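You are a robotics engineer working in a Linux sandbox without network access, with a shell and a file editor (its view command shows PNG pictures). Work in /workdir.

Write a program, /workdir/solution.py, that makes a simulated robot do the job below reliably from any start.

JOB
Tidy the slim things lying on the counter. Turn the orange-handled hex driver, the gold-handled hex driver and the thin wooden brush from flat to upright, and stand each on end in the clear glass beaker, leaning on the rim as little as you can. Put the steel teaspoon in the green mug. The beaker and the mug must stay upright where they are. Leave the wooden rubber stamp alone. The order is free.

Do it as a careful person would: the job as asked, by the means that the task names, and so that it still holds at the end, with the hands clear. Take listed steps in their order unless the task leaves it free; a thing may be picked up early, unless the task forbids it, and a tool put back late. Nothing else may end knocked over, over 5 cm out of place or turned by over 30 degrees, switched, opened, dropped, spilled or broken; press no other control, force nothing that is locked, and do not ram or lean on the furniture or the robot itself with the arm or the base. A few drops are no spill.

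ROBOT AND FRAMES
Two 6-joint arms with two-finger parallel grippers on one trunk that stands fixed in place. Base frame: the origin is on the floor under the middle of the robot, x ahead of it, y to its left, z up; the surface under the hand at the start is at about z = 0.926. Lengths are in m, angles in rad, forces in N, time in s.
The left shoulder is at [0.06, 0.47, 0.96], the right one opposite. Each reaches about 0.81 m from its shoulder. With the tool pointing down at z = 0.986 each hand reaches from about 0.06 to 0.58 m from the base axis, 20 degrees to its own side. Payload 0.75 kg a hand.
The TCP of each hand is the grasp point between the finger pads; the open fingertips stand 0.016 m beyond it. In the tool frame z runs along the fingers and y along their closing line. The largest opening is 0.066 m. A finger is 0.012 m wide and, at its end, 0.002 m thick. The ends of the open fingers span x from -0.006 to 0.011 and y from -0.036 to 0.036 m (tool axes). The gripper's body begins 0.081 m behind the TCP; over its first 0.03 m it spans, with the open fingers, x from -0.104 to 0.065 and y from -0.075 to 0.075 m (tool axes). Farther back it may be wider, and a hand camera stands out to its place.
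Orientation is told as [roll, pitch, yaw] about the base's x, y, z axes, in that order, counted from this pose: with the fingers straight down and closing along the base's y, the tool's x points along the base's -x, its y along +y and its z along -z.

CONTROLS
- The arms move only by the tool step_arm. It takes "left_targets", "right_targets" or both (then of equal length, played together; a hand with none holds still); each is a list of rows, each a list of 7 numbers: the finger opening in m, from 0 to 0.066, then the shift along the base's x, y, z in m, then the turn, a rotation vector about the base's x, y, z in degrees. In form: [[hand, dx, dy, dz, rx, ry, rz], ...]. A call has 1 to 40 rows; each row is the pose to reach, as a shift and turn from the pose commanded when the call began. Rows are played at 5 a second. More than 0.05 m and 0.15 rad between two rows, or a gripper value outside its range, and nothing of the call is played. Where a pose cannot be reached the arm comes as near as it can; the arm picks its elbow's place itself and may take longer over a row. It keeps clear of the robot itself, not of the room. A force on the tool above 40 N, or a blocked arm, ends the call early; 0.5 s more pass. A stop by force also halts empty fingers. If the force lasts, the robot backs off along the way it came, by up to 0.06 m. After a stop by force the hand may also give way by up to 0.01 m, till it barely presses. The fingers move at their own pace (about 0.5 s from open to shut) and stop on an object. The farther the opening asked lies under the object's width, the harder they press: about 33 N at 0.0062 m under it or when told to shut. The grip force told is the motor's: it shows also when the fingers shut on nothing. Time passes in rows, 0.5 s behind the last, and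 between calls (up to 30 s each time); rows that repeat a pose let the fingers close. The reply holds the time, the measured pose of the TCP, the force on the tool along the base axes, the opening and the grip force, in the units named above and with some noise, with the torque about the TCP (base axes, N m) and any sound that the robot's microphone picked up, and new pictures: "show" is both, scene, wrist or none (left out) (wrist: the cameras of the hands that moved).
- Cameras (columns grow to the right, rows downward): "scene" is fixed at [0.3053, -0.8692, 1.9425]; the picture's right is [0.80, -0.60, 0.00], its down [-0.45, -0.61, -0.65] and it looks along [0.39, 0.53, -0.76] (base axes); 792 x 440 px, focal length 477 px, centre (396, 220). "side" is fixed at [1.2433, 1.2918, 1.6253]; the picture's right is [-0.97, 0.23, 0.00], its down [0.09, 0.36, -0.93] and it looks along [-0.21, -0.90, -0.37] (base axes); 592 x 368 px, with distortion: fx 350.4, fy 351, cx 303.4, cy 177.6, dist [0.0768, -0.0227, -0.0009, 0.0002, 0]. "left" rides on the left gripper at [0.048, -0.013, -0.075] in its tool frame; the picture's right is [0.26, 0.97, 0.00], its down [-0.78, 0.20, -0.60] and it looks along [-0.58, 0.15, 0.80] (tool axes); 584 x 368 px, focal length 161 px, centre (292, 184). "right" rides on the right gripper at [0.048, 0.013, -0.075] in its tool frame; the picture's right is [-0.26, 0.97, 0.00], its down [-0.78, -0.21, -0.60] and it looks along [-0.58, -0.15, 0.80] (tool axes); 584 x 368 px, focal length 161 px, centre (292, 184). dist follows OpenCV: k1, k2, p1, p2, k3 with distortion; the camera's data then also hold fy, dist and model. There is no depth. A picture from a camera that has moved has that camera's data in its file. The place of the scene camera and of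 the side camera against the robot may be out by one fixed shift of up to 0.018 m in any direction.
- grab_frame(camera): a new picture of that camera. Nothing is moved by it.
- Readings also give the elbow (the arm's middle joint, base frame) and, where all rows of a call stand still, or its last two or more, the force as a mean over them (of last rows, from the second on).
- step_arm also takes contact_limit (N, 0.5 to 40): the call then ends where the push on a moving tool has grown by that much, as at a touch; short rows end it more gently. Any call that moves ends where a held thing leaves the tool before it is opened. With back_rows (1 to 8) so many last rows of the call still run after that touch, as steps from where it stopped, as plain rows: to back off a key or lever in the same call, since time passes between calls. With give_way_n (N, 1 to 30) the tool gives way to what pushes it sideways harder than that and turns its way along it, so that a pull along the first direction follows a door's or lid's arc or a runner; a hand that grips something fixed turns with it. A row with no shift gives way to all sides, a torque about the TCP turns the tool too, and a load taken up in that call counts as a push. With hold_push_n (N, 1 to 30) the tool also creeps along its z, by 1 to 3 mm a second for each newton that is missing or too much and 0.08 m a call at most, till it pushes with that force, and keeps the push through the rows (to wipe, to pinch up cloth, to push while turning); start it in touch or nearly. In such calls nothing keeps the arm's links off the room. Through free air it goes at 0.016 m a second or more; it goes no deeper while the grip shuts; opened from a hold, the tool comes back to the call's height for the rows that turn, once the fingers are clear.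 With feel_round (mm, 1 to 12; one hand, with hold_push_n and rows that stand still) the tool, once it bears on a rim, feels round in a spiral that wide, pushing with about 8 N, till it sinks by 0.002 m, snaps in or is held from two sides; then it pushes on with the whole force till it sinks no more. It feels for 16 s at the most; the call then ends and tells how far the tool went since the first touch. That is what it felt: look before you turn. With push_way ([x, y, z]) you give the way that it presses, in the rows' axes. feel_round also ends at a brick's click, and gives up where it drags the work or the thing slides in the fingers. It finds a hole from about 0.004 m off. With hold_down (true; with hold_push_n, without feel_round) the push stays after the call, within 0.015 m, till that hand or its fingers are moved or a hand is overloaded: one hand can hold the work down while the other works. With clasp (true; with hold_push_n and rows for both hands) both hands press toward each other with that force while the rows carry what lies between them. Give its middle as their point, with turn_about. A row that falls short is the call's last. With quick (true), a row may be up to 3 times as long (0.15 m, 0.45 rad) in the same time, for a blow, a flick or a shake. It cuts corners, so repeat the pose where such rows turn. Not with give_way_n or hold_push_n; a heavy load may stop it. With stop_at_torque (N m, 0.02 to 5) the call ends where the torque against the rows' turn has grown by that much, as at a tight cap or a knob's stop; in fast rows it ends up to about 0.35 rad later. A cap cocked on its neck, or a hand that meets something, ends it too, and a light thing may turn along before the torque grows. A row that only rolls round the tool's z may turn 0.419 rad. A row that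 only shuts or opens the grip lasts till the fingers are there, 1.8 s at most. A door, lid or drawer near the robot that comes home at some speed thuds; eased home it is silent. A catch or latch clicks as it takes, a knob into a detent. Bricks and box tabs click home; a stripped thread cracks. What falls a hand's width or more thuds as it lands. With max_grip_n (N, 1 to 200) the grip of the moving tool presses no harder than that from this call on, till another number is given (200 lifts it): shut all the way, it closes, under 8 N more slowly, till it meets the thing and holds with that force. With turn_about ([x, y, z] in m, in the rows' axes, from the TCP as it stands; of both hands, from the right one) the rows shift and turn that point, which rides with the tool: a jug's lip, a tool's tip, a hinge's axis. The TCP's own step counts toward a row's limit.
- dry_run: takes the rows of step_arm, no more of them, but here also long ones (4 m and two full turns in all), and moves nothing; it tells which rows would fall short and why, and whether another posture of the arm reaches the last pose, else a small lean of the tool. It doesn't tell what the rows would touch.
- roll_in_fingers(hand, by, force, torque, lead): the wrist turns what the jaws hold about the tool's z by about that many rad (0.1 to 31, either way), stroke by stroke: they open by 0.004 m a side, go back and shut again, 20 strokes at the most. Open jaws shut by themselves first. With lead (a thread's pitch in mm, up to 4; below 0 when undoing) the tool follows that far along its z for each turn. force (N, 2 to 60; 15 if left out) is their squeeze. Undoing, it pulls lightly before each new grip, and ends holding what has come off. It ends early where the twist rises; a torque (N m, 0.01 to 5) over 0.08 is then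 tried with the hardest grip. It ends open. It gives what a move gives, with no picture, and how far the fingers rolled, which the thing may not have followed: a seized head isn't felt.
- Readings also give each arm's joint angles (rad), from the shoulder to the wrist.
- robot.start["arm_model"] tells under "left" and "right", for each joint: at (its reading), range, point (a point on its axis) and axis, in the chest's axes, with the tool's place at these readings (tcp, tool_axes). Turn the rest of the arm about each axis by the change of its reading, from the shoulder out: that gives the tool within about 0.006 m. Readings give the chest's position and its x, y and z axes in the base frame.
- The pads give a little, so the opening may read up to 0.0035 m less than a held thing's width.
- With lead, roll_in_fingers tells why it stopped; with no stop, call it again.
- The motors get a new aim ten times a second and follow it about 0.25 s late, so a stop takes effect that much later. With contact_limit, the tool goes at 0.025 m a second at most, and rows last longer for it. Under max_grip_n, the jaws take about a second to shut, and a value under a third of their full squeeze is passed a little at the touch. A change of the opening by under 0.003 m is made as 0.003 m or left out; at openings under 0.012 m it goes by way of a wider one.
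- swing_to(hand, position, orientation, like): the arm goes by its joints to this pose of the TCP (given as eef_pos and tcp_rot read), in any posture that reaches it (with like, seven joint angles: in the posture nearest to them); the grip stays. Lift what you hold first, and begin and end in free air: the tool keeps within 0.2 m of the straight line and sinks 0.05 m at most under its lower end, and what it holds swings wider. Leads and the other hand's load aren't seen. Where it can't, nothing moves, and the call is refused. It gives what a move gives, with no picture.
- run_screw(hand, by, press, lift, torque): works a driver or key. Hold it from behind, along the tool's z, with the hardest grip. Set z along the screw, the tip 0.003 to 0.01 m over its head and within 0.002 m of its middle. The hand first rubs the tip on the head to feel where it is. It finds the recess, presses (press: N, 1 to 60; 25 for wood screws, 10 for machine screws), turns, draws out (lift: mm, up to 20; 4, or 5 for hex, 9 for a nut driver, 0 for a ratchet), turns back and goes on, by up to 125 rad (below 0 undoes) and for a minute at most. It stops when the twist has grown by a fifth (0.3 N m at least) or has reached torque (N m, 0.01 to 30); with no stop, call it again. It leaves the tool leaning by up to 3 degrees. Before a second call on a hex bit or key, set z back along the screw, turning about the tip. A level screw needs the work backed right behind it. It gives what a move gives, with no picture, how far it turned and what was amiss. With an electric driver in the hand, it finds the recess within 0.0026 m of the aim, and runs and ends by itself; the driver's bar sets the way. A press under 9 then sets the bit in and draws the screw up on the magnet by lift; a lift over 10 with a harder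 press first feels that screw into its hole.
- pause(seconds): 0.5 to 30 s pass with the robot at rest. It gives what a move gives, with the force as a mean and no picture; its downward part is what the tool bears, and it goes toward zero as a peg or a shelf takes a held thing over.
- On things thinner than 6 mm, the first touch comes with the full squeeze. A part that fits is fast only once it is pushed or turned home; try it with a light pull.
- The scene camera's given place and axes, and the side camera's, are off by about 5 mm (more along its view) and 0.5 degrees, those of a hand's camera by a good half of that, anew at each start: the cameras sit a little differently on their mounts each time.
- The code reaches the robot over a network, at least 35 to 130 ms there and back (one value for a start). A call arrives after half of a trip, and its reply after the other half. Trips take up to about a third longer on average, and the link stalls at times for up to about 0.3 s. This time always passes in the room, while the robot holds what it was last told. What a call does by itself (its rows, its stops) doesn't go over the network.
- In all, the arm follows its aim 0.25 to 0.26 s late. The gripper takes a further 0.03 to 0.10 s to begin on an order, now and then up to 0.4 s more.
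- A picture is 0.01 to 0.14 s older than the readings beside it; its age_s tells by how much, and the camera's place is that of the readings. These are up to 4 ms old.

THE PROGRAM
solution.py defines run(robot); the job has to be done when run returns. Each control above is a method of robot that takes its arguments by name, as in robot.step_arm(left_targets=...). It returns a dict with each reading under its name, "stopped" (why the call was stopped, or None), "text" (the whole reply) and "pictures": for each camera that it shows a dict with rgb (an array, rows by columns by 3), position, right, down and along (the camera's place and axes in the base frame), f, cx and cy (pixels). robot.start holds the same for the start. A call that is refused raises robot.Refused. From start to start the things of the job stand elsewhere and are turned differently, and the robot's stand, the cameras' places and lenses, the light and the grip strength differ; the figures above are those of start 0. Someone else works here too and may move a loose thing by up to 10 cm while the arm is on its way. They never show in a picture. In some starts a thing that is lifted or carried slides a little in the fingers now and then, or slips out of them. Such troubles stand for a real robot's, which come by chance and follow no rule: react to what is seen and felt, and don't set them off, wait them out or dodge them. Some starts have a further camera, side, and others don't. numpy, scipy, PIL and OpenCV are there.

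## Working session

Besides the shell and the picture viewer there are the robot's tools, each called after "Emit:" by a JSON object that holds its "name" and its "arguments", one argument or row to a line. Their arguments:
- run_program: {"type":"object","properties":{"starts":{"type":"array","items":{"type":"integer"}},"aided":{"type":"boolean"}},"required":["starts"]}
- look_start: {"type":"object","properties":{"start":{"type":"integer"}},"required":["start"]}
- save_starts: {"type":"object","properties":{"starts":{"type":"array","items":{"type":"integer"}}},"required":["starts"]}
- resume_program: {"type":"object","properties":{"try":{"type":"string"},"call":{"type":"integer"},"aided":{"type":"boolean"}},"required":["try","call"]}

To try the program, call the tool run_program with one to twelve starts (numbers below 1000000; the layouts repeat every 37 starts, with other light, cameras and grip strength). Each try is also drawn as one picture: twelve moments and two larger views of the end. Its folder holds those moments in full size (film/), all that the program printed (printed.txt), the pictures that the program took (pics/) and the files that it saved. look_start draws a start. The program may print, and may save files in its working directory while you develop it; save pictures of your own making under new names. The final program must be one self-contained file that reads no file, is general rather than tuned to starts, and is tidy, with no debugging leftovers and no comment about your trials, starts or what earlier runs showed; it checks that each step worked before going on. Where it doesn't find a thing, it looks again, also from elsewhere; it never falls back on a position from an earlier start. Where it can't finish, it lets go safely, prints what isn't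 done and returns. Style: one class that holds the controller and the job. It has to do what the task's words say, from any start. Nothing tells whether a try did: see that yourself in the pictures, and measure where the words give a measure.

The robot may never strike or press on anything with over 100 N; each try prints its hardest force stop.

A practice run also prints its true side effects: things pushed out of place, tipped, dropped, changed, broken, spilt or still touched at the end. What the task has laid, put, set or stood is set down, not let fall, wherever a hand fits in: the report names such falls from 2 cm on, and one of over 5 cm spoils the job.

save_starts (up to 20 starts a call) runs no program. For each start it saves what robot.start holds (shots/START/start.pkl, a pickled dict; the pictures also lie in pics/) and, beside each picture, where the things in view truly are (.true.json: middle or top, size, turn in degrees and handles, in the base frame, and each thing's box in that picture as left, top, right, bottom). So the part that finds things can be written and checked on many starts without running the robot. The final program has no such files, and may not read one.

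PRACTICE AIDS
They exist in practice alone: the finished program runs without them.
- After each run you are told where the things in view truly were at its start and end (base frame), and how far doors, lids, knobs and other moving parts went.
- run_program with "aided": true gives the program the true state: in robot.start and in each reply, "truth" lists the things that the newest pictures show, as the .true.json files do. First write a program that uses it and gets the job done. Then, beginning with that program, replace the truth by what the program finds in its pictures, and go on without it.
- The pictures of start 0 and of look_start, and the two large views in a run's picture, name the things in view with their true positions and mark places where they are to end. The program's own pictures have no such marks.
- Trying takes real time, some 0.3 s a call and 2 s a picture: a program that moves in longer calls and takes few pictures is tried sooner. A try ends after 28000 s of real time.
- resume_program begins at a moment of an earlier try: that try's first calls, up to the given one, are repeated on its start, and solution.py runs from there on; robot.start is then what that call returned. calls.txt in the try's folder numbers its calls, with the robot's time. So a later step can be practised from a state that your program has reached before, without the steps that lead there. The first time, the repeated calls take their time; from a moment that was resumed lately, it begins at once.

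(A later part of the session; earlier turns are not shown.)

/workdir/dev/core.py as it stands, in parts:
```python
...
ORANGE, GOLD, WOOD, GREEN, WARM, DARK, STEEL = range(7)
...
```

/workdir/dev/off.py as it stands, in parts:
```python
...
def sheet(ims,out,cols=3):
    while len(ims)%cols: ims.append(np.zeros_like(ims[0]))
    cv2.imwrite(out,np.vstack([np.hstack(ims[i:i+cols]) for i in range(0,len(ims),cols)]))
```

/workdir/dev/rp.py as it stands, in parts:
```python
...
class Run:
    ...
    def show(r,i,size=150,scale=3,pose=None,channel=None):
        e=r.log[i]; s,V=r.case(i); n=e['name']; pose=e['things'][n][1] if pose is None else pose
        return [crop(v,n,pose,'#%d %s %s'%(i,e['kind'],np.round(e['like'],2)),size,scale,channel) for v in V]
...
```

Emit:
{"name": "run_program", "arguments": {
  "starts": [48,49,50,51,52,53,54,55,56,57,58,59]
}}

```text
start 48: the program ran to its end; ended at 499 s after 292 calls; force stops 0; side effects: none; picture: runs/020_start48/film.png
truly, at the start (base frame, m): hex driver middle [0.381, 0.17, 0.934], turned 90.0 degrees; lab beaker middle [0.406, 0.03, 0.973], turned 180.0 degrees; phone stand middle [1.656, -0.445, 0.936], turned 155.0 degrees; hex driver middle [0.381, 0.25, 0.934], turned 90.0 degrees; lacquer brush middle [0.502, -0.136, 0.931], turned 94.0 degrees; teaspoon middle [0.493, -0.257, 0.933], turned 12.0 degrees; mug middle [0.386, -0.09, 0.973], turned -180.0 degrees
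truly, at the end (base frame, m): hex driver middle [0.422, 0.032, 1.012], turned -164.0 degrees; lab beaker middle [0.406, 0.03, 0.973], turned 179.0 degrees; phone stand middle [1.656, -0.445, 0.936], turned 155.0 degrees; hex driver middle [0.397, 0.044, 1.012], turned -121.0 degrees; lacquer brush middle [0.394, 0.014, 1.01], turned 139.0 degrees; teaspoon middle [0.412, -0.067, 0.998], turned -100.0 degrees; mug middle [0.386, -0.09, 0.973], turned -180.0 degrees
93 gold driver: it has slipped out of the fingers
162 brush: it has been moved
170 brush: it has been moved
175 brush: it has been moved
leans [('ora', 'stand', 2.0), ('gol', 'stand', 0.5), ('bru', 'stand', 1.4), ('spo', 'insid', 0.6)]

start 49: the program ran to its end; ended at 468 s after 272 calls; force stops 0; side effects: none; picture: runs/020_start49/film.png
truly, at the start (base frame, m): hex driver middle [0.565, 0.152, 0.934], turned -93.0 degrees; lab beaker middle [0.532, 0.029, 0.973], turned 104.0 degrees; phone stand middle [1.865, -0.327, 0.936], turned 8.0 degrees; hex driver middle [0.576, 0.285, 0.934], turned 63.0 degrees; lacquer brush middle [0.47, -0.243, 0.931], turned 0.0 degrees; teaspoon middle [0.529, -0.427, 0.933], turned 107.0 degrees; mug middle [0.501, -0.162, 0.973], turned 155.0 degrees
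truly, at the end (base frame, m): hex driver middle [0.546, 0.025, 1.012], turned -113.0 degrees; lab beaker middle [0.532, 0.029, 0.973], turned 104.0 degrees; phone stand middle [1.865, -0.327, 0.936], turned 8.0 degrees; hex driver middle [0.531, 0.043, 1.012], turned -137.0 degrees; lacquer brush middle [0.522, 0.022, 1.01], turned 22.0 degrees; teaspoon middle [0.515, -0.145, 0.999], turned -78.0 degrees; mug middle [0.501, -0.163, 0.973], turned 155.0 degrees
leans [('ora', 'stand', 15.8), ('gol', 'stand', 0.3), ('bru', 'stand', 0.3), ('spo', 'insid', 1.0)]

start 50: the program ran to its end; ended at 684 s after 417 calls; force stops 0; side effects: none; picture: runs/020_start50/film.png
truly, at the start (base frame, m): hex driver middle [0.485, 0.109, 0.934], turned 174.0 degrees; lab beaker middle [0.62, 0.071, 0.973], turned 124.0 degrees; phone stand middle [2.028, -0.492, 0.936], turned -64.0 degrees; hex driver middle [0.554, 0.334, 0.934], turned -39.0 degrees; lacquer brush middle [0.584, -0.207, 0.931], turned 170.0 degrees; teaspoon middle [0.639, -0.314, 0.933], turned -104.0 degrees; mug middle [0.531, -0.081, 0.973], turned -35.0 degrees
truly, at the end (base frame, m): hex driver middle [0.633, 0.075, 1.012], turned -98.0 degrees; lab beaker middle [0.62, 0.07, 0.973], turned 124.0 degrees; phone stand middle [2.028, -0.492, 0.936], turned -64.0 degrees; hex driver middle [0.617, 0.052, 1.012], turned -101.0 degrees; lacquer brush middle [0.606, 0.078, 1.01], turned 67.0 degrees; teaspoon middle [0.493, -0.068, 0.998], turned -16.0 degrees; mug middle [0.531, -0.081, 0.973], turned -35.0 degrees
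102 gold driver: it has slipped out of the fingers
307 spoon: it is not where it was
319 spoon: it has been moved
328 spoon: it has been moved
345 spoon: it has been moved
360 spoon: it has slipped out of the fingers
380 spoon: it has slipped out of the fingers
leans [('ora', 'stand', 1.2), ('gol', 'stand', 0.4), ('bru', 'stand', 1.0), ('spo', 'insid', 0.4)]

start 51: the program ran to its end; ended at 402 s after 223 calls; force stops 0; side effects: none; picture: runs/020_start51/film.png
truly, at the start (base frame, m): hex driver middle [0.508, 0.172, 0.934], turned -86.0 degrees; lab beaker middle [0.462, 0.086, 0.973], turned 121.0 degrees; phone stand middle [1.866, -0.365, 0.936], turned -25.0 degrees; hex driver middle [0.493, 0.33, 0.934], turned 15.0 degrees; lacquer brush middle [0.517, -0.198, 0.931], turned 172.0 degrees; teaspoon middle [0.438, -0.363, 0.933], turned -73.0 degrees; mug middle [0.501, -0.073, 0.973], turned 72.0 degrees
truly, at the end (base frame, m): hex driver middle [0.477, 0.087, 1.012], turned 167.0 degrees; lab beaker middle [0.462, 0.086, 0.973], turned 121.0 degrees; phone stand middle [1.866, -0.365, 0.936], turned -25.0 degrees; hex driver middle [0.454, 0.102, 1.012], turned -113.0 degrees; lacquer brush middle [0.452, 0.073, 1.01], turned -84.0 degrees; teaspoon middle [0.491, -0.065, 0.999], turned -68.0 degrees; mug middle [0.501, -0.073, 0.973], turned 72.0 degrees
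leans [('ora', 'stand', 0.2), ('gol', 'stand', 0.5), ('bru', 'stand', 0.8), ('spo', 'insid', 0.7)]

start 52: the program ran to its end; ended at 517 s after 289 calls; force stops 0; side effects: none; picture: runs/020_start52/film.png
truly, at the start (base frame, m): hex driver middle [0.563, 0.086, 0.934], turned -95.0 degrees; lab beaker middle [0.474, -0.019, 0.973], turned -158.0 degrees; phone stand middle [1.795, -0.388, 0.936], turned -2.0 degrees; hex driver middle [0.552, 0.327, 0.934], turned 99.0 degrees; lacquer brush middle [0.45, -0.247, 0.931], turned -166.0 degrees; teaspoon middle [0.494, -0.422, 0.933], turned 88.0 degrees; mug middle [0.615, -0.208, 0.973], turned -68.0 degrees
truly, at the end (base frame, m): hex driver middle [0.487, -0.024, 1.012], turned -112.0 degrees; lab beaker middle [0.474, -0.019, 0.973], turned -158.0 degrees; phone stand middle [1.795, -0.388, 0.936], turned -2.0 degrees; hex driver middle [0.47, -0.004, 1.012], turned -113.0 degrees; lacquer brush middle [0.458, -0.031, 1.01], turned 123.0 degrees; teaspoon middle [0.63, -0.204, 0.999], turned 147.0 degrees; mug middle [0.615, -0.208, 0.973], turned -68.0 degrees
truly, parts that move: counter cabinet first top drawer slides from 0 (shut) to 380 (open) mm: 0 at the start, 0 to 0 on the way, 0 at the end
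132 gold driver: it has slipped out of the fingers
leans [('ora', 'stand', 0.3), ('gol', 'stand', 0.7), ('bru', 'stand', 1.9), ('spo', 'insid', 1.9)]

start 53: the program ran to its end; ended at 487 s after 275 calls; force stops 0; side effects: none; picture: runs/020_start53/film.png
truly, at the start (base frame, m): hex driver middle [0.572, 0.163, 0.934], turned 114.0 degrees; lab beaker middle [0.571, 0.039, 0.973], turned -49.0 degrees; phone stand middle [1.83, -0.525, 0.936], turned -13.0 degrees; hex driver middle [0.566, 0.331, 0.934], turned -34.0 degrees; lacquer brush middle [0.561, -0.191, 0.931], turned -7.0 degrees; teaspoon middle [0.582, -0.321, 0.933], turned -160.0 degrees; mug middle [0.492, -0.09, 0.973], turned 180.0 degrees
truly, at the end (base frame, m): hex driver middle [0.591, 0.034, 1.012], turned -151.0 degrees; lab beaker middle [0.571, 0.039, 0.973], turned -49.0 degrees; phone stand middle [1.83, -0.525, 0.936], turned -13.0 degrees; hex driver middle [0.568, 0.053, 1.012], turned -105.0 degrees; lacquer brush middle [0.565, 0.023, 1.01], turned 31.0 degrees; teaspoon middle [0.531, -0.099, 0.997], turned 161.0 degrees; mug middle [0.492, -0.09, 0.973], turned -180.0 degrees
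47 orange driver: it is not where it was
leans [('ora', 'stand', 0.3), ('gol', 'stand', 0.7), ('bru', 'stand', 1.3), ('spo', 'insid', 0.5)]

start 54: the program ran to its end; ended at 479 s after 278 calls; force stops 0; side effects: none; picture: runs/020_start54/film.png
truly, at the start (base frame, m): hex driver middle [0.424, 0.039, 0.934], turned 131.0 degrees; lab beaker middle [0.581, -0.005, 0.973], turned -49.0 degrees; phone stand middle [1.836, -0.417, 0.936], turned -48.0 degrees; hex driver middle [0.558, 0.173, 0.934], turned -102.0 degrees; lacquer brush middle [0.47, -0.234, 0.931], turned 99.0 degrees; teaspoon middle [0.571, -0.354, 0.933], turned -157.0 degrees; mug middle [0.581, -0.201, 0.973], turned 39.0 degrees
truly, at the end (base frame, m): hex driver middle [0.599, -0.012, 1.012], turned -116.0 degrees; lab beaker middle [0.581, -0.005, 0.973], turned -50.0 degrees; phone stand middle [1.836, -0.417, 0.936], turned -48.0 degrees; hex driver middle [0.582, 0.011, 1.012], turned -160.0 degrees; lacquer brush middle [0.571, -0.014, 1.01], turned -172.0 degrees; teaspoon middle [0.585, -0.225, 0.997], turned 140.0 degrees; mug middle [0.581, -0.201, 0.973], turned 39.0 degrees
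leans [('ora', 'stand', 12.6), ('gol', 'stand', 0.4), ('bru', 'stand', 0.9), ('spo', 'insid', 0.8)]

start 55: the program ran to its end; ended at 396 s after 225 calls; force stops 0; side effects: none; picture: runs/020_start55/film.png
truly, at the start (base frame, m): hex driver middle [0.423, 0.12, 0.934], turned 90.0 degrees; lab beaker middle [0.515, 0.031, 0.973], turned 84.0 degrees; phone stand middle [1.756, -0.567, 0.936], turned -20.0 degrees; hex driver middle [0.482, 0.172, 0.934], turned 93.0 degrees; lacquer brush middle [0.414, -0.24, 0.931], turned 0.0 degrees; teaspoon middle [0.415, -0.31, 0.933], turned 0.0 degrees; mug middle [0.535, -0.072, 0.973], turned 1.0 degrees
truly, at the end (base frame, m): hex driver middle [0.532, 0.028, 1.012], turned -158.0 degrees; lab beaker middle [0.515, 0.031, 0.973], turned 84.0 degrees; phone stand middle [1.756, -0.567, 0.936], turned -20.0 degrees; hex driver middle [0.514, 0.046, 1.012], turned -158.0 degrees; lacquer brush middle [0.503, 0.02, 1.01], turned 48.0 degrees; teaspoon middle [0.519, -0.094, 0.996], turned 90.0 degrees; mug middle [0.535, -0.072, 0.973], turned 1.0 degrees
leans [('ora', 'stand', 0.8), ('gol', 'stand', 1.7), ('bru', 'stand', 0.8), ('spo', 'insid', 0.5)]

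start 56: the program ran to its end; ended at 486 s after 315 calls; force stops 0; side effects: none; picture: runs/020_start56/film.png
truly, at the start (base frame, m): hex driver middle [0.596, 0.145, 0.934], turned -43.0 degrees; lab beaker middle [0.538, 0.006, 0.973], turned -25.0 degrees; phone stand middle [1.827, -0.486, 0.936], turned -85.0 degrees; hex driver middle [0.559, 0.345, 0.934], turned -71.0 degrees; lacquer brush middle [0.52, -0.2, 0.931], turned 0.0 degrees; teaspoon middle [0.542, -0.341, 0.933], turned 132.0 degrees; mug middle [0.605, -0.122, 0.973], turned 23.0 degrees
truly, at the end (base frame, m): hex driver middle [0.553, 0.003, 1.012], turned -154.0 degrees; lab beaker middle [0.538, 0.006, 0.973], turned -25.0 degrees; phone stand middle [1.827, -0.486, 0.936], turned -85.0 degrees; hex driver middle [0.54, 0.015, 1.012], turned -103.0 degrees; lacquer brush middle [0.53, -0.008, 1.01], turned 89.0 degrees; teaspoon middle [0.579, -0.146, 0.994], turned 74.0 degrees; mug middle [0.604, -0.122, 0.973], turned 23.0 degrees
truly, parts that move: counter cabinet first top drawer slides from 0 (shut) to 380 (open) mm: 0 at the start, 0 to 0 on the way, 0 at the end
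43 orange driver: it is not where it was
leans [('ora', 'stand', 1.1), ('gol', 'stand', 0.8), ('bru', 'stand', 0.7), ('spo', 'insid', 0.7)]

start 57: the program ran to its end; ended at 432 s after 244 calls; force stops 0; side effects: none; picture: runs/020_start57/film.png
truly, at the start (base frame, m): hex driver middle [0.555, 0.293, 0.934], turned 85.0 degrees; lab beaker middle [0.467, 0.014, 0.973], turned -5.0 degrees; phone stand middle [1.816, -0.426, 0.936], turned -80.0 degrees; hex driver middle [0.493, 0.121, 0.934], turned 87.0 degrees; lacquer brush middle [0.643, -0.125, 0.931], turned 95.0 degrees; teaspoon middle [0.564, -0.362, 0.933], turned -42.0 degrees; mug middle [0.451, -0.105, 0.973], turned -150.0 degrees
truly, at the end (base frame, m): hex driver middle [0.484, 0.016, 1.012], turned -157.0 degrees; lab beaker middle [0.467, 0.014, 0.973], turned -5.0 degrees; phone stand middle [1.816, -0.426, 0.936], turned -80.0 degrees; hex driver middle [0.461, 0.025, 1.012], turned -113.0 degrees; lacquer brush middle [0.464, -0.003, 1.009], turned -131.0 degrees; teaspoon middle [0.462, -0.072, 0.998], turned -74.0 degrees; mug middle [0.451, -0.105, 0.973], turned -150.0 degrees
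truly, parts that move: counter cabinet first top drawer slides from 0 (shut) to 380 (open) mm: 0 at the start, 0 to 0 on the way, 0 at the end
leans [('ora', 'stand', 2.4), ('gol', 'stand', 1.9), ('bru', 'stand', 0.9), ('spo', 'insid', 0.3)]

start 58: the program ran to its end; ended at 588 s after 355 calls; force stops 0; side effects: none; picture: runs/020_start58/film.png
truly, at the start (base frame, m): hex driver middle [0.569, 0.074, 0.934], turned -67.0 degrees; lab beaker middle [0.601, -0.045, 0.973], turned 124.0 degrees; phone stand middle [1.811, -0.372, 0.936], turned -69.0 degrees; hex driver middle [0.551, 0.239, 0.934], turned -172.0 degrees; lacquer brush middle [0.47, -0.273, 0.931], turned 0.0 degrees; teaspoon middle [0.501, -0.331, 0.933], turned -165.0 degrees; mug middle [0.451, -0.162, 0.973], turned 39.0 degrees
truly, at the end (base frame, m): hex driver middle [0.621, -0.058, 1.012], turned -38.0 degrees; lab beaker middle [0.604, -0.048, 0.973], turned 122.0 degrees; phone stand middle [1.811, -0.372, 0.936], turned -69.0 degrees; hex driver middle [0.601, -0.03, 1.012], turned -116.0 degrees; lacquer brush middle [0.594, -0.059, 1.01], turned -15.0 degrees; teaspoon middle [0.441, -0.192, 0.994], turned 97.0 degrees; mug middle [0.451, -0.162, 0.973], turned 39.0 degrees
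144 gold driver: it has slipped out of the fingers
168 gold driver: it is not where it was
246 brush: it has slipped out of the fingers
leans [('ora', 'stand', 0.8), ('gol', 'stand', 0.5), ('bru', 'stand', 0.7), ('spo', 'insid', 1.0)]

start 59: the program ran to its end; ended at 506 s after 276 calls; force stops 0; side effects: none; picture: runs/020_start59/film.png
truly, at the start (base frame, m): hex driver middle [0.499, 0.163, 0.934], turned -134.0 degrees; lab beaker middle [0.647, 0.049, 0.973], turned -57.0 degrees; phone stand middle [1.978, -0.392, 0.936], turned -38.0 degrees; hex driver middle [0.523, 0.305, 0.934], turned 46.0 degrees; lacquer brush middle [0.736, -0.181, 0.931], turned -77.0 degrees; teaspoon middle [0.655, -0.247, 0.933], turned 93.0 degrees; mug middle [0.596, -0.07, 0.973], turned -17.0 degrees
truly, at the end (base frame, m): hex driver middle [0.65, 0.029, 1.012], turned -105.0 degrees; lab beaker middle [0.647, 0.049, 0.973], turned -57.0 degrees; phone stand middle [1.978, -0.392, 0.936], turned -38.0 degrees; hex driver middle [0.663, 0.059, 1.012], turned 151.0 degrees; lacquer brush middle [0.736, -0.181, 0.931], turned -77.0 degrees; teaspoon middle [0.602, -0.059, 0.998], turned -172.0 degrees; mug middle [0.596, -0.07, 0.973], turned -17.0 degrees
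127 gold driver: it has slipped out of the fingers
225 spoon: it has been moved
232 spoon: it has been moved
237 spoon: it is not where it was
276 Not done: the brush is lying, not in the beaker.
leans [('ora', 'stand', 1.8), ('gol', 'stand', 1.1), ('bru', 'lying', 90.0), ('spo', 'insid', 0.2)]
```

```bash
cd /workdir; for s in 48 49 50 51 52 53 54 55 56 57 58 59; do tail -1 runs/020_start$s/trace.txt | cut -c1-220; done; grep -n "inspect" runs/020_start49/trace.txt runs/020_start54/trace.txt | cut -c1-200; echo; awk '$1>=150 && $1<=190' runs/020_start48/trace.txt | cut -c1-190
```

```text
292 clock {'swing_to': (34, 120), 'step_arm': (174, 1888), 'grab_frame': (84, 116)} wall 2190 cpu 50 sim 498.8 rss 269 began 07:48:18
272 clock {'swing_to': (32, 123), 'step_arm': (165, 1750), 'grab_frame': (75, 105)} wall 2022 cpu 46 sim 467.9 rss 259 began 07:49:13
417 clock {'swing_to': (81, 324), 'step_arm': (235, 2587), 'grab_frame': (101, 138)} wall 3105 cpu 57 sim 684.1 rss 267 began 07:50:13
223 clock {'swing_to': (26, 97), 'step_arm': (124, 1474), 'grab_frame': (73, 109)} wall 1724 cpu 45 sim 402.2 rss 260 began 07:48:16
289 clock {'swing_to': (19, 79), 'step_arm': (177, 1939), 'grab_frame': (93, 150)} wall 2237 cpu 51 sim 517.3 rss 270 began 07:49:14
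275 clock {'swing_to': (27, 107), 'step_arm': (170, 1867), 'grab_frame': (78, 112)} wall 2132 cpu 48 sim 487.1 rss 263 began 07:50:17
278 clock {'swing_to': (36, 148), 'step_arm': (167, 1823), 'grab_frame': (75, 107)} wall 2137 cpu 49 sim 478.8 rss 257 began 07:48:19
225 clock {'swing_to': (27, 100), 'step_arm': (127, 1441), 'grab_frame': (71, 99)} wall 1680 cpu 41 sim 396.2 rss 254 began 07:50:14
315 clock {'swing_to': (48, 180), 'step_arm': (173, 1758), 'grab_frame': (94, 134)} wall 2124 cpu 53 sim 485.7 rss 268 began 07:50:13
244 clock {'swing_to': (18, 78), 'step_arm': (149, 1610), 'grab_frame': (77, 108)} wall 1845 cpu 49 sim 431.6 rss 261 began 07:49:16
355 clock {'swing_to': (70, 280), 'step_arm': (196, 1980), 'grab_frame': (89, 143)} wall 2469 cpu 52 sim 587.9 rss 260 began 07:49:17
276 clock {'swing_to': (51, 200), 'step_arm': (149, 1890), 'grab_frame': (76, 101)} wall 2257 cpu 51 sim 505.6 rss 261 began 07:48:18
runs/020_start49/trace.txt:57:119 #61 inspect orange driver True [0.85 1.21] foot [14.9 -5.5  5. ] lean [-0.   0.4]
runs/020_start49/trace.txt:85:160 #88 inspect orange driver True [0.48 0.93 0.74 0.95] foot [14.3 -6.7  3.7] lean [1.  1.4]
runs/020_start49/trace.txt:86:160 #89 inspect gold driver True [0.84 1.46] foot [-1.9 13.7  4.6] lean [ 0.3 -0.5]
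runs/020_start49/trace.txt:130:224 #123 inspect orange driver True [0.17 0.18 0.57 0.48] foot [-18.    2.4   4. ] lean [13.5  7.7]
runs/020_start49/trace.txt:131:224 #124 inspect gold driver True [0.7  0.49 0.73 0.53] foot [-0.3 13.1  5.1] lean [0.1 0.2]
runs/020_start49/trace.txt:132:224 #125 inspect brush True [0.97 0.9 ] foot [-12.   -8.4   9.6] lean [ 0.2 -0.3]
runs/020_start54/trace.txt:43:101 #56 inspect orange driver True [0.79 1.31] foot [15.8 -5.7  5.7] lean [ 0.4 -0.2]
runs/020_start54/trace.txt:87:177 #90 inspect orange driver True [0.69 1.12 0.72 1.18] foot [16.4 -6.6  5.9] lean [-0.2  0. ]
runs/020_start54/trace.txt:88:177 #91 inspect gold driver True [0.73 1.51] foot [-0.9 17.2  6.3] lean [0.5 0.3]
runs/020_start54/trace.txt:119:219 #121 inspect orange driver True [0.32 0.21 0.57 0.44] foot [-12.2  11.4   3.5] lean [11.6  4.8]
runs/020_start54/trace.txt:120:219 #122 inspect gold driver True [0.7  0.59 0.73 0.6 ] foot [-1.1 17.3  6.1] lean [0.4 0. ]
runs/020_start54/trace.txt:121:219 #123 inspect brush True [0.99 1.02] foot [-12.5  -9.2   9. ] lean [0.  0.9]

151 grip left 0.0145 0.0145 tipz 121.5
152 glide left [0.338 0.076 1.076] err [ 0.   1.1 -2. ] [-0.1  0.1 -0.1] tipz 139.4 F [7.3, -14.5, -0.6]
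154 #101 inspect orange driver True [0.47 0.63 0.45 0.58] foot [17.8 -1.4  7.1] lean [0.6 1.4]
154 #102 inspect gold driver True [0.77 1.04] foot [-6.5 14.   5.5] lean [-0.6 -0.2]
154 plan brush right 7.3 s70 p-0 r0 flip shift
156 grip left 0.066 0.066 tipz 265.8
157 grip right 0.026 0.026 tipz 283.3
162 #104 locate brush True [0.   0.91 0.78 0.41] [ 0.5197 -0.0885  0.9315] [ 0.081 -0.997  0.   ]
162 PRINT brush: it has been moved
163 glide right [ 0.494 -0.141  0.993] err [ 1.6  0.8 -7.1] [-0.4  0.2 -0.1] tipz 42.9 F [15.9, 12.9, 7.9]
163 plan brush right 3.0 s108 p15 r0  
164 grip left 0.066 0.066 tipz 268.7
165 grip right 0.026 0.026 tipz 42.3
170 #106 locate brush True [0.   0.68 0.89 0.62] [ 0.5738 -0.1136  0.9315] [ 0.067 -0.998  0.   ]
170 PRINT brush: it has been moved
171 glide right [ 0.53  -0.215  0.991] err [ 1.1 -0.6  1.3] [-0.1 -0.2 -0.1] tipz 50.9 F [27.1, 12.1, 5.4]
171 plan brush right 6.2 s70 p30 r0 flip shift
172 grip left 0.066 0.066 tipz 269.3
173 grip right 0.026 0.026 tipz 50.8
175 #108 locate brush True [0.49 0.91 0.64 0.82] [ 0.5793 -0.2021  0.9315] [-0.06   0.998  0.   ]
175 PRINT brush: it has been moved
176 glide right [ 0.58  -0.213  0.988] err [-1.1 -1.1 -5.1] [-0.6  0.4  0.4] tipz 40.7 F [-30.4, -8.8, -7.2]
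176 plan brush right 13.4 s123 p-27 r-14  shift
177 grip left 0.066 0.066 tipz 270.2
178 grip right 0.0343 0.034 tipz 40.5
187 #110 locate brush True [0.91 0.68] [ 0.5792 -0.1982  0.9315] [-0.074  0.997  0.   ]
189 glide right [ 0.565 -0.089  0.962] err [-0.5  0.3 -1.8] [-0.1  0.3  0.1] tipz 18.0 F [-18.4, -12.1, -3.8]
190 #112 locate brush True [0.86 0.59 0.88 0.59] [ 0.5796 -0.197   0.9315] [-0.081  0.997  0.   ]
```

View /workdir/runs/020_start49/film.png

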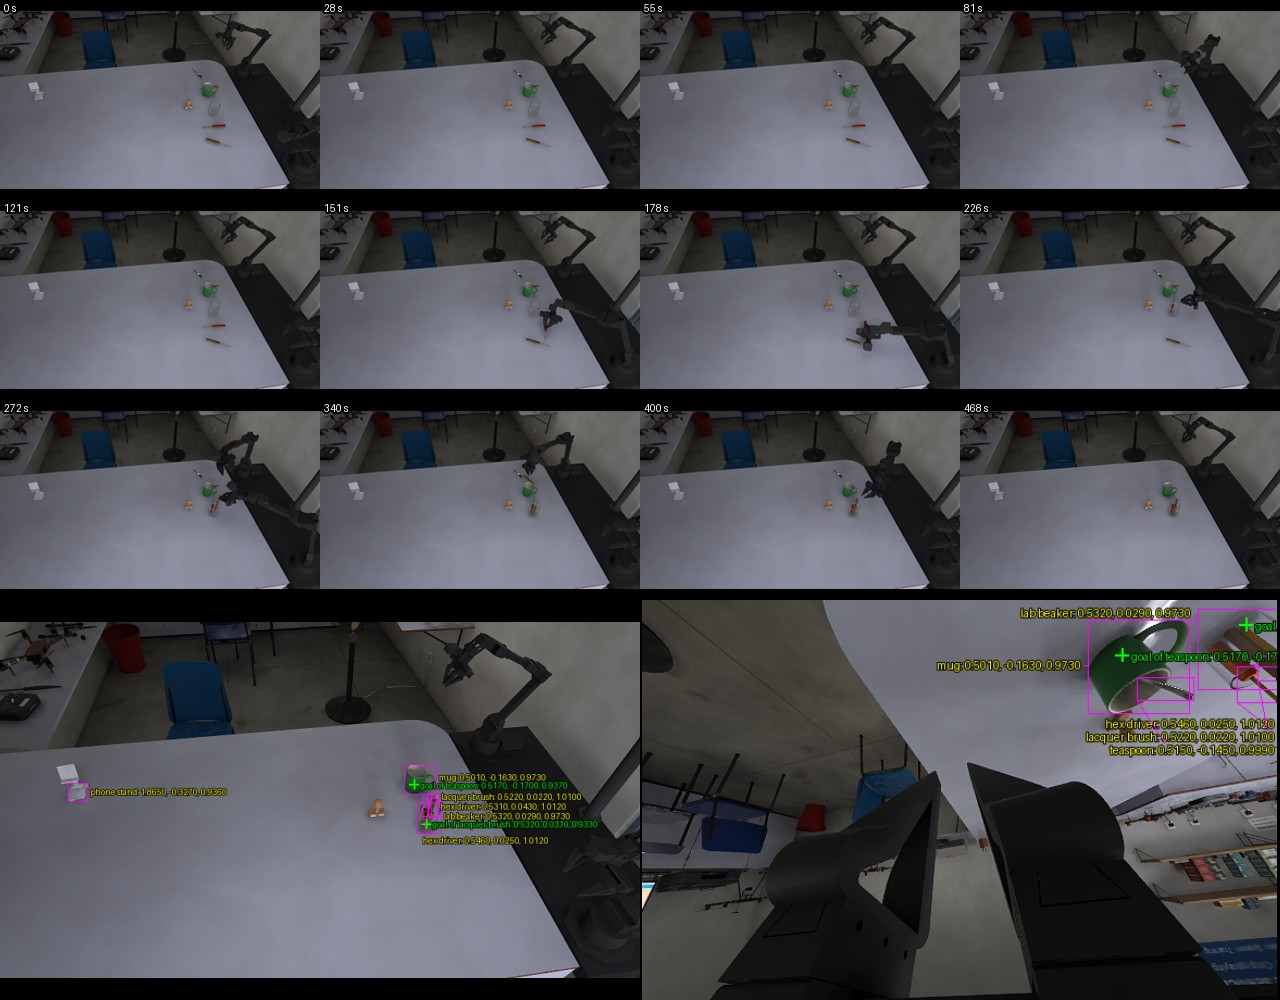

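```bash
cd /workdir; cat dev/rp.py; grep -n "locate brush" runs/020_start48/trace.txt | head -3 | cut -c1-160; awk '$1>=187 && $1<=230' runs/020_start48/trace.txt | cut -c1-170; OMP_NUM_THREADS=1 python dev/rp.py runs/020_start48 584 103 105 107 109 111 2>&1 | tail -3
```

```text
from off import *
np.set_printoptions(suppress=True,linewidth=200,legacy='1.25')
class Run:
    def __init__(r,name):
        r.dir=glob.glob(f'/workdir/runs/{name}*')[0]; D=pickle.load(open(r.dir+'/log.pkl','rb')); r.log,r.calls,r.start=D['log'],D['calls'],D['start']; r.s=Tidier(r)
    def grab_frame(r,camera): return r.cur
    def restore(r,i):
        e=r.log[i]; s=r.s; s.reply=e['reply']; s.surveyed=True
        for n,(st,p) in e['things'].items(): s.things[n].state=st; s.things[n].pose=None if p is None else p.copy()
        s.footprints=[p for t in s.things.values() if t.pose is not None for p in placed(t.pose,np.outer([0,t.shape.length],X))[:,:2]]
        for h,a in e['arms'].items():
            A=s.arms[h]; A.error=a['error']; A.shift=a['shift']; L=a['load']; A.load=L and Record(thing=s.things[L['name']],**{k:v for k,v in L.items() if k!='name'})
        return s
    def view(r,i,cal=None):
        s=r.restore(i); e=r.log[i]; r.cur=r.calls[e['call']][2]
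        if cal is not None:
            for h,a in r.log[cal]['arms'].items(): s.arms[h].error=a['error']; s.arms[h].shift=a['shift']
        v=s.snapshot(e['hand']); v.truth=r.cur.get('truth'); v.index=i; return v
    def case(r,i):
        "views of entry i and the state before it"
        V=[r.view(j,i) for j in r.log[i]['views']]; return r.restore(i-1),V
    def show(r,i,size=150,scale=3,pose=None,channel=None):
        e=r.log[i]; s,V=r.case(i); n=e['name']; pose=e['things'][n][1] if pose is None else pose
        return [crop(v,n,pose,'#%d %s %s'%(i,e['kind'],np.round(e['like'],2)),size,scale,channel) for v in V]
def crop(v,n,pose,txt='',size=150,scale=3,channel=None):
    sh=SHAPES[n]; c=project(v.camera,placed(pose,(sh.length/2*X+(0 if sh.length else 0.05*Z))[None]))[0][0]
    w=Record(**vars(v))
    if channel is not None: w.rgb=np.repeat((np.nan_to_num(v.maps[channel],nan=0.3).clip(0,1)*255)[...,None],3,2).astype(np.uint8)
    else: w.rgb=np.where(np.isnan(v.maps[0])[...,None],v.rgb//2+[0,0,40],v.rgb).astype(np.uint8)
    im=draw(w,[(n,pose,'')],[trace(v,sh,pose,2.5)] if len(sh.bars) else [],scale)
    x,y=int(np.clip(c[0]-size/2,0,584-size))*scale,int(np.clip(c[1]-size/2,0,368-size))*scale
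    im=im[y:y+size*scale,x:x+size*scale].copy(); cv2.putText(im,txt,(3,12),0,0.45,(0,255,255),1); return im
if __name__=='__main__':
    r=Run(sys.argv[1]); size=int(sys.argv[2]); ims=[im for i in sys.argv[3:] for im in r.show(int(i),size,max(1,450//size))]
    sheet(ims,'/workdir/dev/a.png',min(4,len(ims)))
8:40 #21 locate brush True [0.96 3.89] [ 0.4991 -0.2078  0.9315] [-0.073  0.997  0.   ]
98:162 #104 locate brush True [0.   0.91 0.78 0.41] [ 0.5197 -0.0885  0.9315] [ 0.081 -0.997  0.   ]
104:170 #106 locate brush True [0.   0.68 0.89 0.62] [ 0.5738 -0.1136  0.9315] [ 0.067 -0.998  0.   ]
187 #110 locate brush True [0.91 0.68] [ 0.5792 -0.1982  0.9315] [-0.074  0.997  0.   ]
189 glide right [ 0.565 -0.089  0.962] err [-0.5  0.3 -1.8] [-0.1  0.3  0.1] tipz 18.0 F [-18.4, -12.1, -3.8]
190 #112 locate brush True [0.86 0.59 0.88 0.59] [ 0.5796 -0.197   0.9315] [-0.081  0.997  0.   ]
191 grip right 0.0343 0.034 tipz 18.8
193 glide right [ 0.567 -0.08   0.948] err [ 1.4  0.2 -0.6] [-0.  -0.5 -0. ] tipz 5.4 F [-27.2, -16.1, -5.8]
195 glide right [ 0.568 -0.078  0.942] err [ 1.2 -0.6  1.5] [ 0.1 -0.1 -0.3] tipz 1.0 F [15.9, 7.1, 14.6]
196 grip right 0.0 0.013 tipz 1.9
197 glide right [ 0.565 -0.088  0.987] err [ 0.  -1.1 -2.6] [-0.2 -0.2  0.1] tipz 42.2 F [-1.0, 0.6, -9.1]
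206 glide right [ 0.504 -0.16   0.953] err [-0.1 -0.9 -1.1] [ 0.   0.2 -0.2] tipz 10.0 F [-11.2, -8.0, -0.5]
208 glide right [ 0.509 -0.16   0.945] err [ 1.  -0.6  0.4] [ 0.  -0.3  0.1] tipz 2.9 F [-13.8, -13.7, -1.8]
210 grip right 0.025 0.025 tipz 2.2
211 glide right [ 0.485 -0.16   0.988] err [-0.3 -0.1 -0.1] [ 0.2 -0.1 -0.1] tipz 45.6 F [10.9, 10.7, -1.1]
212 #115 locate brush True [0.88 0.59 0.88 0.59] [ 0.3945 -0.1609  0.9315] [1.    0.029 0.   ]
212 plan brush right 3.4 s123 p-0 r7  
213 grip left 0.066 0.066 tipz 271.3
214 grip right 0.026 0.025 tipz 46.5
217 #117 locate brush True [0.91 0.68] [ 0.3922 -0.1599  0.9315] [1.    0.008 0.   ]
220 glide right [ 0.518 -0.163  0.964] err [-0.1  1.  -0.6] [ 0.1 -0.2 -0.2] tipz 21.0 F [27.4, 15.7, 5.2]
221 #119 locate brush True [0.88 0.59 0.88 0.59] [ 0.392  -0.1604  0.9315] [1.    0.013 0.   ]
222 grip right 0.024 0.025 tipz 20.7
225 glide right [ 0.518 -0.161  0.949] err [-0.  -0.7 -2.1] [-0.3  0.1 -0. ] tipz 3.6 F [24.9, 15.5, 0.7]
227 glide right [ 0.518 -0.161  0.942] err [ 1.1 -0.3  1.6] [ 0.3 -0.3  0. ] tipz 0.3 F [3.0, 1.9, 10.6]
228 grip right 0.0 0.013 tipz -0.9
229 glide right [ 0.518 -0.163  0.989] err [ 0.7  0.4 -1.2] [-0.2  0.1  0.1] tipz 45.4 F [-25.2, -15.4, -9.9]
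    r.dir=glob.glob(f'/workdir/runs/{name}*')[0]; D=pickle.load(open(r.dir+'/log.pkl','rb')); r.log,r.calls,r.start=D['log'],D['calls'],D['start']; r.s=Tidier(r)
          ~~~~~~~~~~~~~~~~~~~~~~~~~~~~~~~~~~~^^^
IndexError: list index out of range
```

View /workdir/dev/a.png

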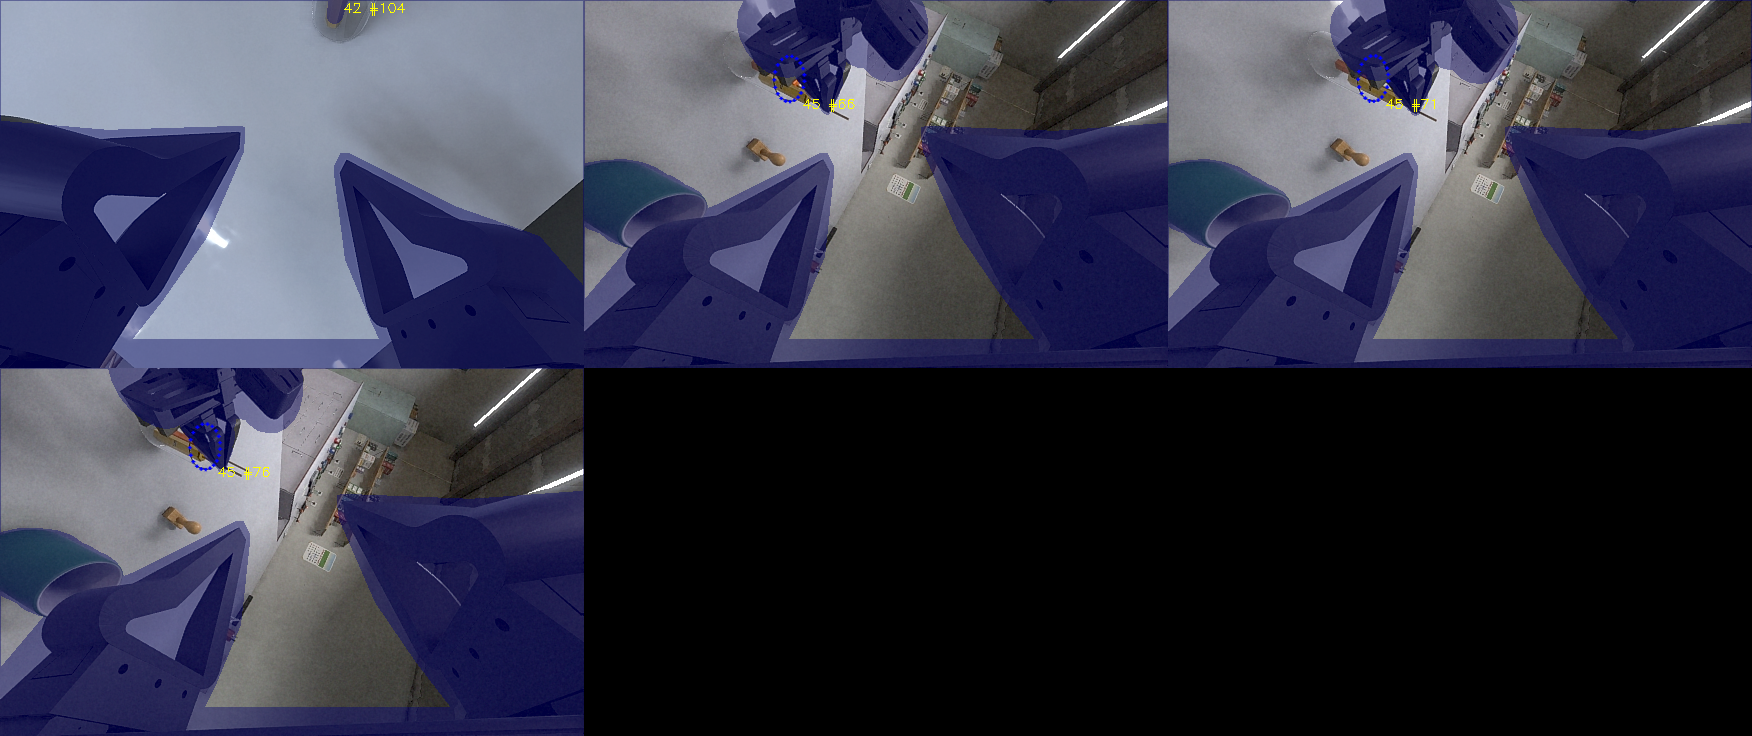

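```bash
cd /workdir; OMP_NUM_THREADS=1 python dev/rp.py 020_start48 360 104 106 108 110 2>&1 | tail -3
```

```text
(no output)
```

View /workdir/dev/a.png

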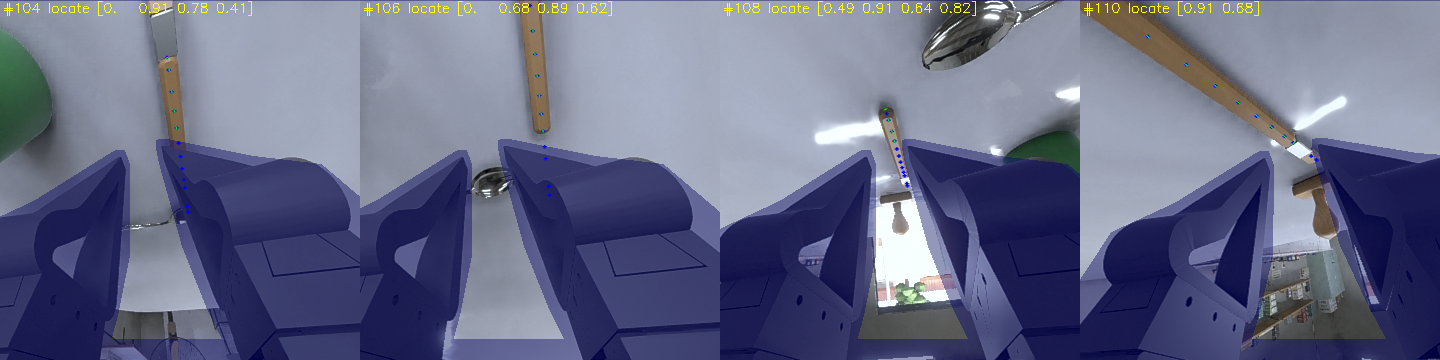

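```bash
cd /workdir; grep -n "locate spoon" runs/020_start50/trace.txt | head -1 | cut -c1-160; awk '$1>=295 && $1<=400' runs/020_start50/trace.txt | grep -v glide | cut -c1-170; echo;  grep -n "locate spoon" runs/020_start59/trace.txt | head -1 | cut -c1-160; awk '$1>=215 && $1<=262' runs/020_start59/trace.txt | grep -v glide | cut -c1-170
```

```text
3:18 #8 locate spoon True [0.59 2.07] [ 0.6247 -0.3844  0.933 ] [0.262 0.965 0.   ]
295 grip right 0.0167 0.0162 tipz 1.1
297 #150 locate spoon True [0.7  0.54 0.67 0.54] [ 0.5497 -0.3681  0.933 ] [-0.727  0.687  0.   ]
297 plan spoon right 2.2 s98 p15 r0  
298 grip left 0.066 0.0655 tipz 277.4
299 grip right 0.026 0.0256 tipz 43.7
304 #152 locate spoon True [0.48 0.57 0.35 0.66] [ 0.5485 -0.37    0.933 ] [-0.739  0.673  0.   ]
307 #154 locate spoon False [0.33 0.54 0.49 0.7 ] [ 0.5485 -0.37    0.933 ] [-0.739  0.673  0.   ]
307 PRINT spoon: it is not where it was
310 #156 locate spoon True [1. 1.] [ 0.5476 -0.3713  0.933 ] [-0.69   0.724  0.   ]
312 #158 locate spoon True [0.81 1.  ] [ 0.5466 -0.3739  0.933 ] [-0.681  0.732  0.   ]
312 plan spoon right 2.2 s98 p15 r0  
313 grip left 0.066 0.0655 tipz 278.3
314 grip right 0.026 0.0256 tipz 143.0
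316 #160 locate spoon True [0.48 0.57 0.46 0.66] [ 0.5487 -0.3719  0.933 ] [-0.731  0.683  0.   ]
319 #162 locate spoon True [0.28 0.46 0.74 0.38] [ 0.5147 -0.3306  0.933 ] [ 0.508 -0.861  0.   ]
319 PRINT spoon: it has been moved
320 plan spoon right 3.1 s98 p15 r0  
321 grip left 0.066 0.0655 tipz 278.3
322 grip right 0.026 0.0256 tipz 52.0
328 #164 locate spoon True [0.34 0.66 0.64 0.38] [ 0.5437 -0.3827  0.933 ] [-0.515  0.857  0.   ]
328 PRINT spoon: it has been moved
329 plan spoon right 2.2 s98 p15 r0  
330 grip left 0.066 0.0655 tipz 278.3
331 grip right 0.026 0.0256 tipz 47.6
345 #166 locate spoon True [0.41 0.57 0.75 0.57] [ 0.5443 -0.3703  0.933 ] [-0.662  0.75   0.   ]
345 PRINT spoon: it has been moved
346 plan spoon right 2.2 s98 p15 r0  
347 grip left 0.066 0.0655 tipz 278.8
348 grip right 0.026 0.0256 tipz 49.7
350 #168 locate spoon True [0.62 0.57 0.55 0.57] [ 0.5436 -0.3709  0.933 ] [-0.655  0.755  0.   ]
353 #170 locate spoon True [0.47 0.62 0.29 0.57] [ 0.5438 -0.3707  0.933 ] [-0.651  0.759  0.   ]
354 grip right 0.017 0.0166 tipz 19.8
359 grip right 0.0 0.0065 tipz -0.3
360 PRINT spoon: it has slipped out of the fingers
361 grip right 0.0134 0.0133 tipz 49.8
364 #172 locate spoon True [0.76 1.  ] [ 0.4804 -0.384   0.933 ] [-0.223  0.975  0.   ]
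366 #174 locate spoon True [1. 1.] [ 0.4816 -0.384   0.933 ] [-0.226  0.974  0.   ]
366 plan spoon right 2.1 s98 p15 r0  
367 grip left 0.066 0.0655 tipz 278.8
368 grip right 0.026 0.0263 tipz 146.8
370 #176 locate spoon True [0.91 0.7 ] [ 0.4823 -0.3852  0.933 ] [-0.226  0.974  0.   ]
373 #178 locate spoon True [0.68 0.62 0.73 0.7 ] [ 0.4817 -0.3851  0.933 ] [-0.214  0.977  0.   ]
374 grip right 0.017 0.0173 tipz 19.0
379 grip right 0.0 0.0065 tipz -0.2
380 PRINT spoon: it has slipped out of the fingers
381 grip right 0.0134 0.0137 tipz 47.1
384 #180 locate spoon True [0.79 1.  ] [ 0.3912 -0.3795  0.933 ] [0.275 0.961 0.   ]
386 #182 locate spoon True [0.95 1.  ] [ 0.4046 -0.3686  0.933 ] [0.126 0.992 0.   ]
386 plan spoon right 2.1 s98 p15 r0  
387 grip left 0.066 0.0655 tipz 278.8
388 grip right 0.026 0.0256 tipz 140.5
390 #184 locate spoon True [0.61 0.62 0.95 0.79] [ 0.3944 -0.3717  0.933 ] [0.254 0.967 0.   ]
393 #186 locate spoon True [0.85 0.54] [ 0.3939 -0.3703  0.933 ] [0.266 0.964 0.   ]
394 grip right 0.017 0.0176 tipz 20.5
399 grip right 0.0 0.0065 tipz 0.5

3:21 #8 locate spoon True [0.88 3.44] [ 0.6629 -0.1658  0.933 ] [ 0.047 -0.999  0.   ]
223 grip right 0.0136 0.0137 tipz 5.3
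225 #122 locate spoon True [0.13 0.54 0.67 0.7 ] [ 0.5039 -0.2343  0.933 ] [ 0.994 -0.113  0.   ]
225 PRINT spoon: it has been moved
225 plan spoon right 5.3 s70 p-10 r7  shift
226 grip left 0.066 0.066 tipz 278.5
227 grip right 0.026 0.0256 tipz 48.9
232 #124 locate spoon True [0.   0.75 0.81 0.66] [ 0.5846 -0.2715  0.933 ] [-0.998 -0.056  0.   ]
232 PRINT spoon: it has been moved
233 plan spoon right 2.3 s98 p22 r0  
234 grip left 0.066 0.066 tipz 278.5
235 grip right 0.026 0.0256 tipz 49.8
237 #126 locate spoon False [0.17 0.95 0.28 0.7 ] [ 0.5846 -0.2715  0.933 ] [-0.998 -0.056  0.   ]
237 PRINT spoon: it is not where it was
240 #128 locate spoon True [0.86 1.  ] [ 0.5781 -0.2746  0.933 ] [-0.985 -0.17   0.   ]
242 #130 locate spoon True [0.73 1.  ] [ 0.4401 -0.3045  0.933 ] [0.954 0.3   0.   ]
244 #132 locate spoon True [0.58 0.95] [ 0.5753 -0.2745  0.933 ] [-0.98  -0.201  0.   ]
244 plan spoon right 3.8 s98 p22 r0 flip 
245 grip left 0.066 0.066 tipz 279.1
246 grip right 0.026 0.0256 tipz 124.6
248 #134 locate spoon True [0.61 0.67 0.51 1.  ] [ 0.5763 -0.2741  0.933 ] [-0.981 -0.192  0.   ]
251 #136 locate spoon True [0.63 0.59 0.66 0.59] [ 0.5762 -0.2724  0.933 ] [-0.983 -0.186  0.   ]
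252 grip right 0.017 0.0166 tipz 19.8
257 grip right 0.0 0.0065 tipz 3.9
```

```bash
cd /workdir; cat > dev/t15.py <<'EOF'
from rp import *
# usage: run idx... : rgb and steel map side by side
ims=[]
a=sys.argv[1:]
r=None
for x in a:
    if '_' in x: r=Run(x); continue
    i=int(x); ims+= r.show(i,360,1)[:1]+r.show(i,360,1,channel=STEEL)[:1]
sheet(ims,'/workdir/dev/a.png',4)
EOF
OMP_NUM_THREADS=1 python dev/t15.py 020_start50 150 152 154 162 164 166 170 182 2>&1 | tail -3
```

```text
(no output)
```

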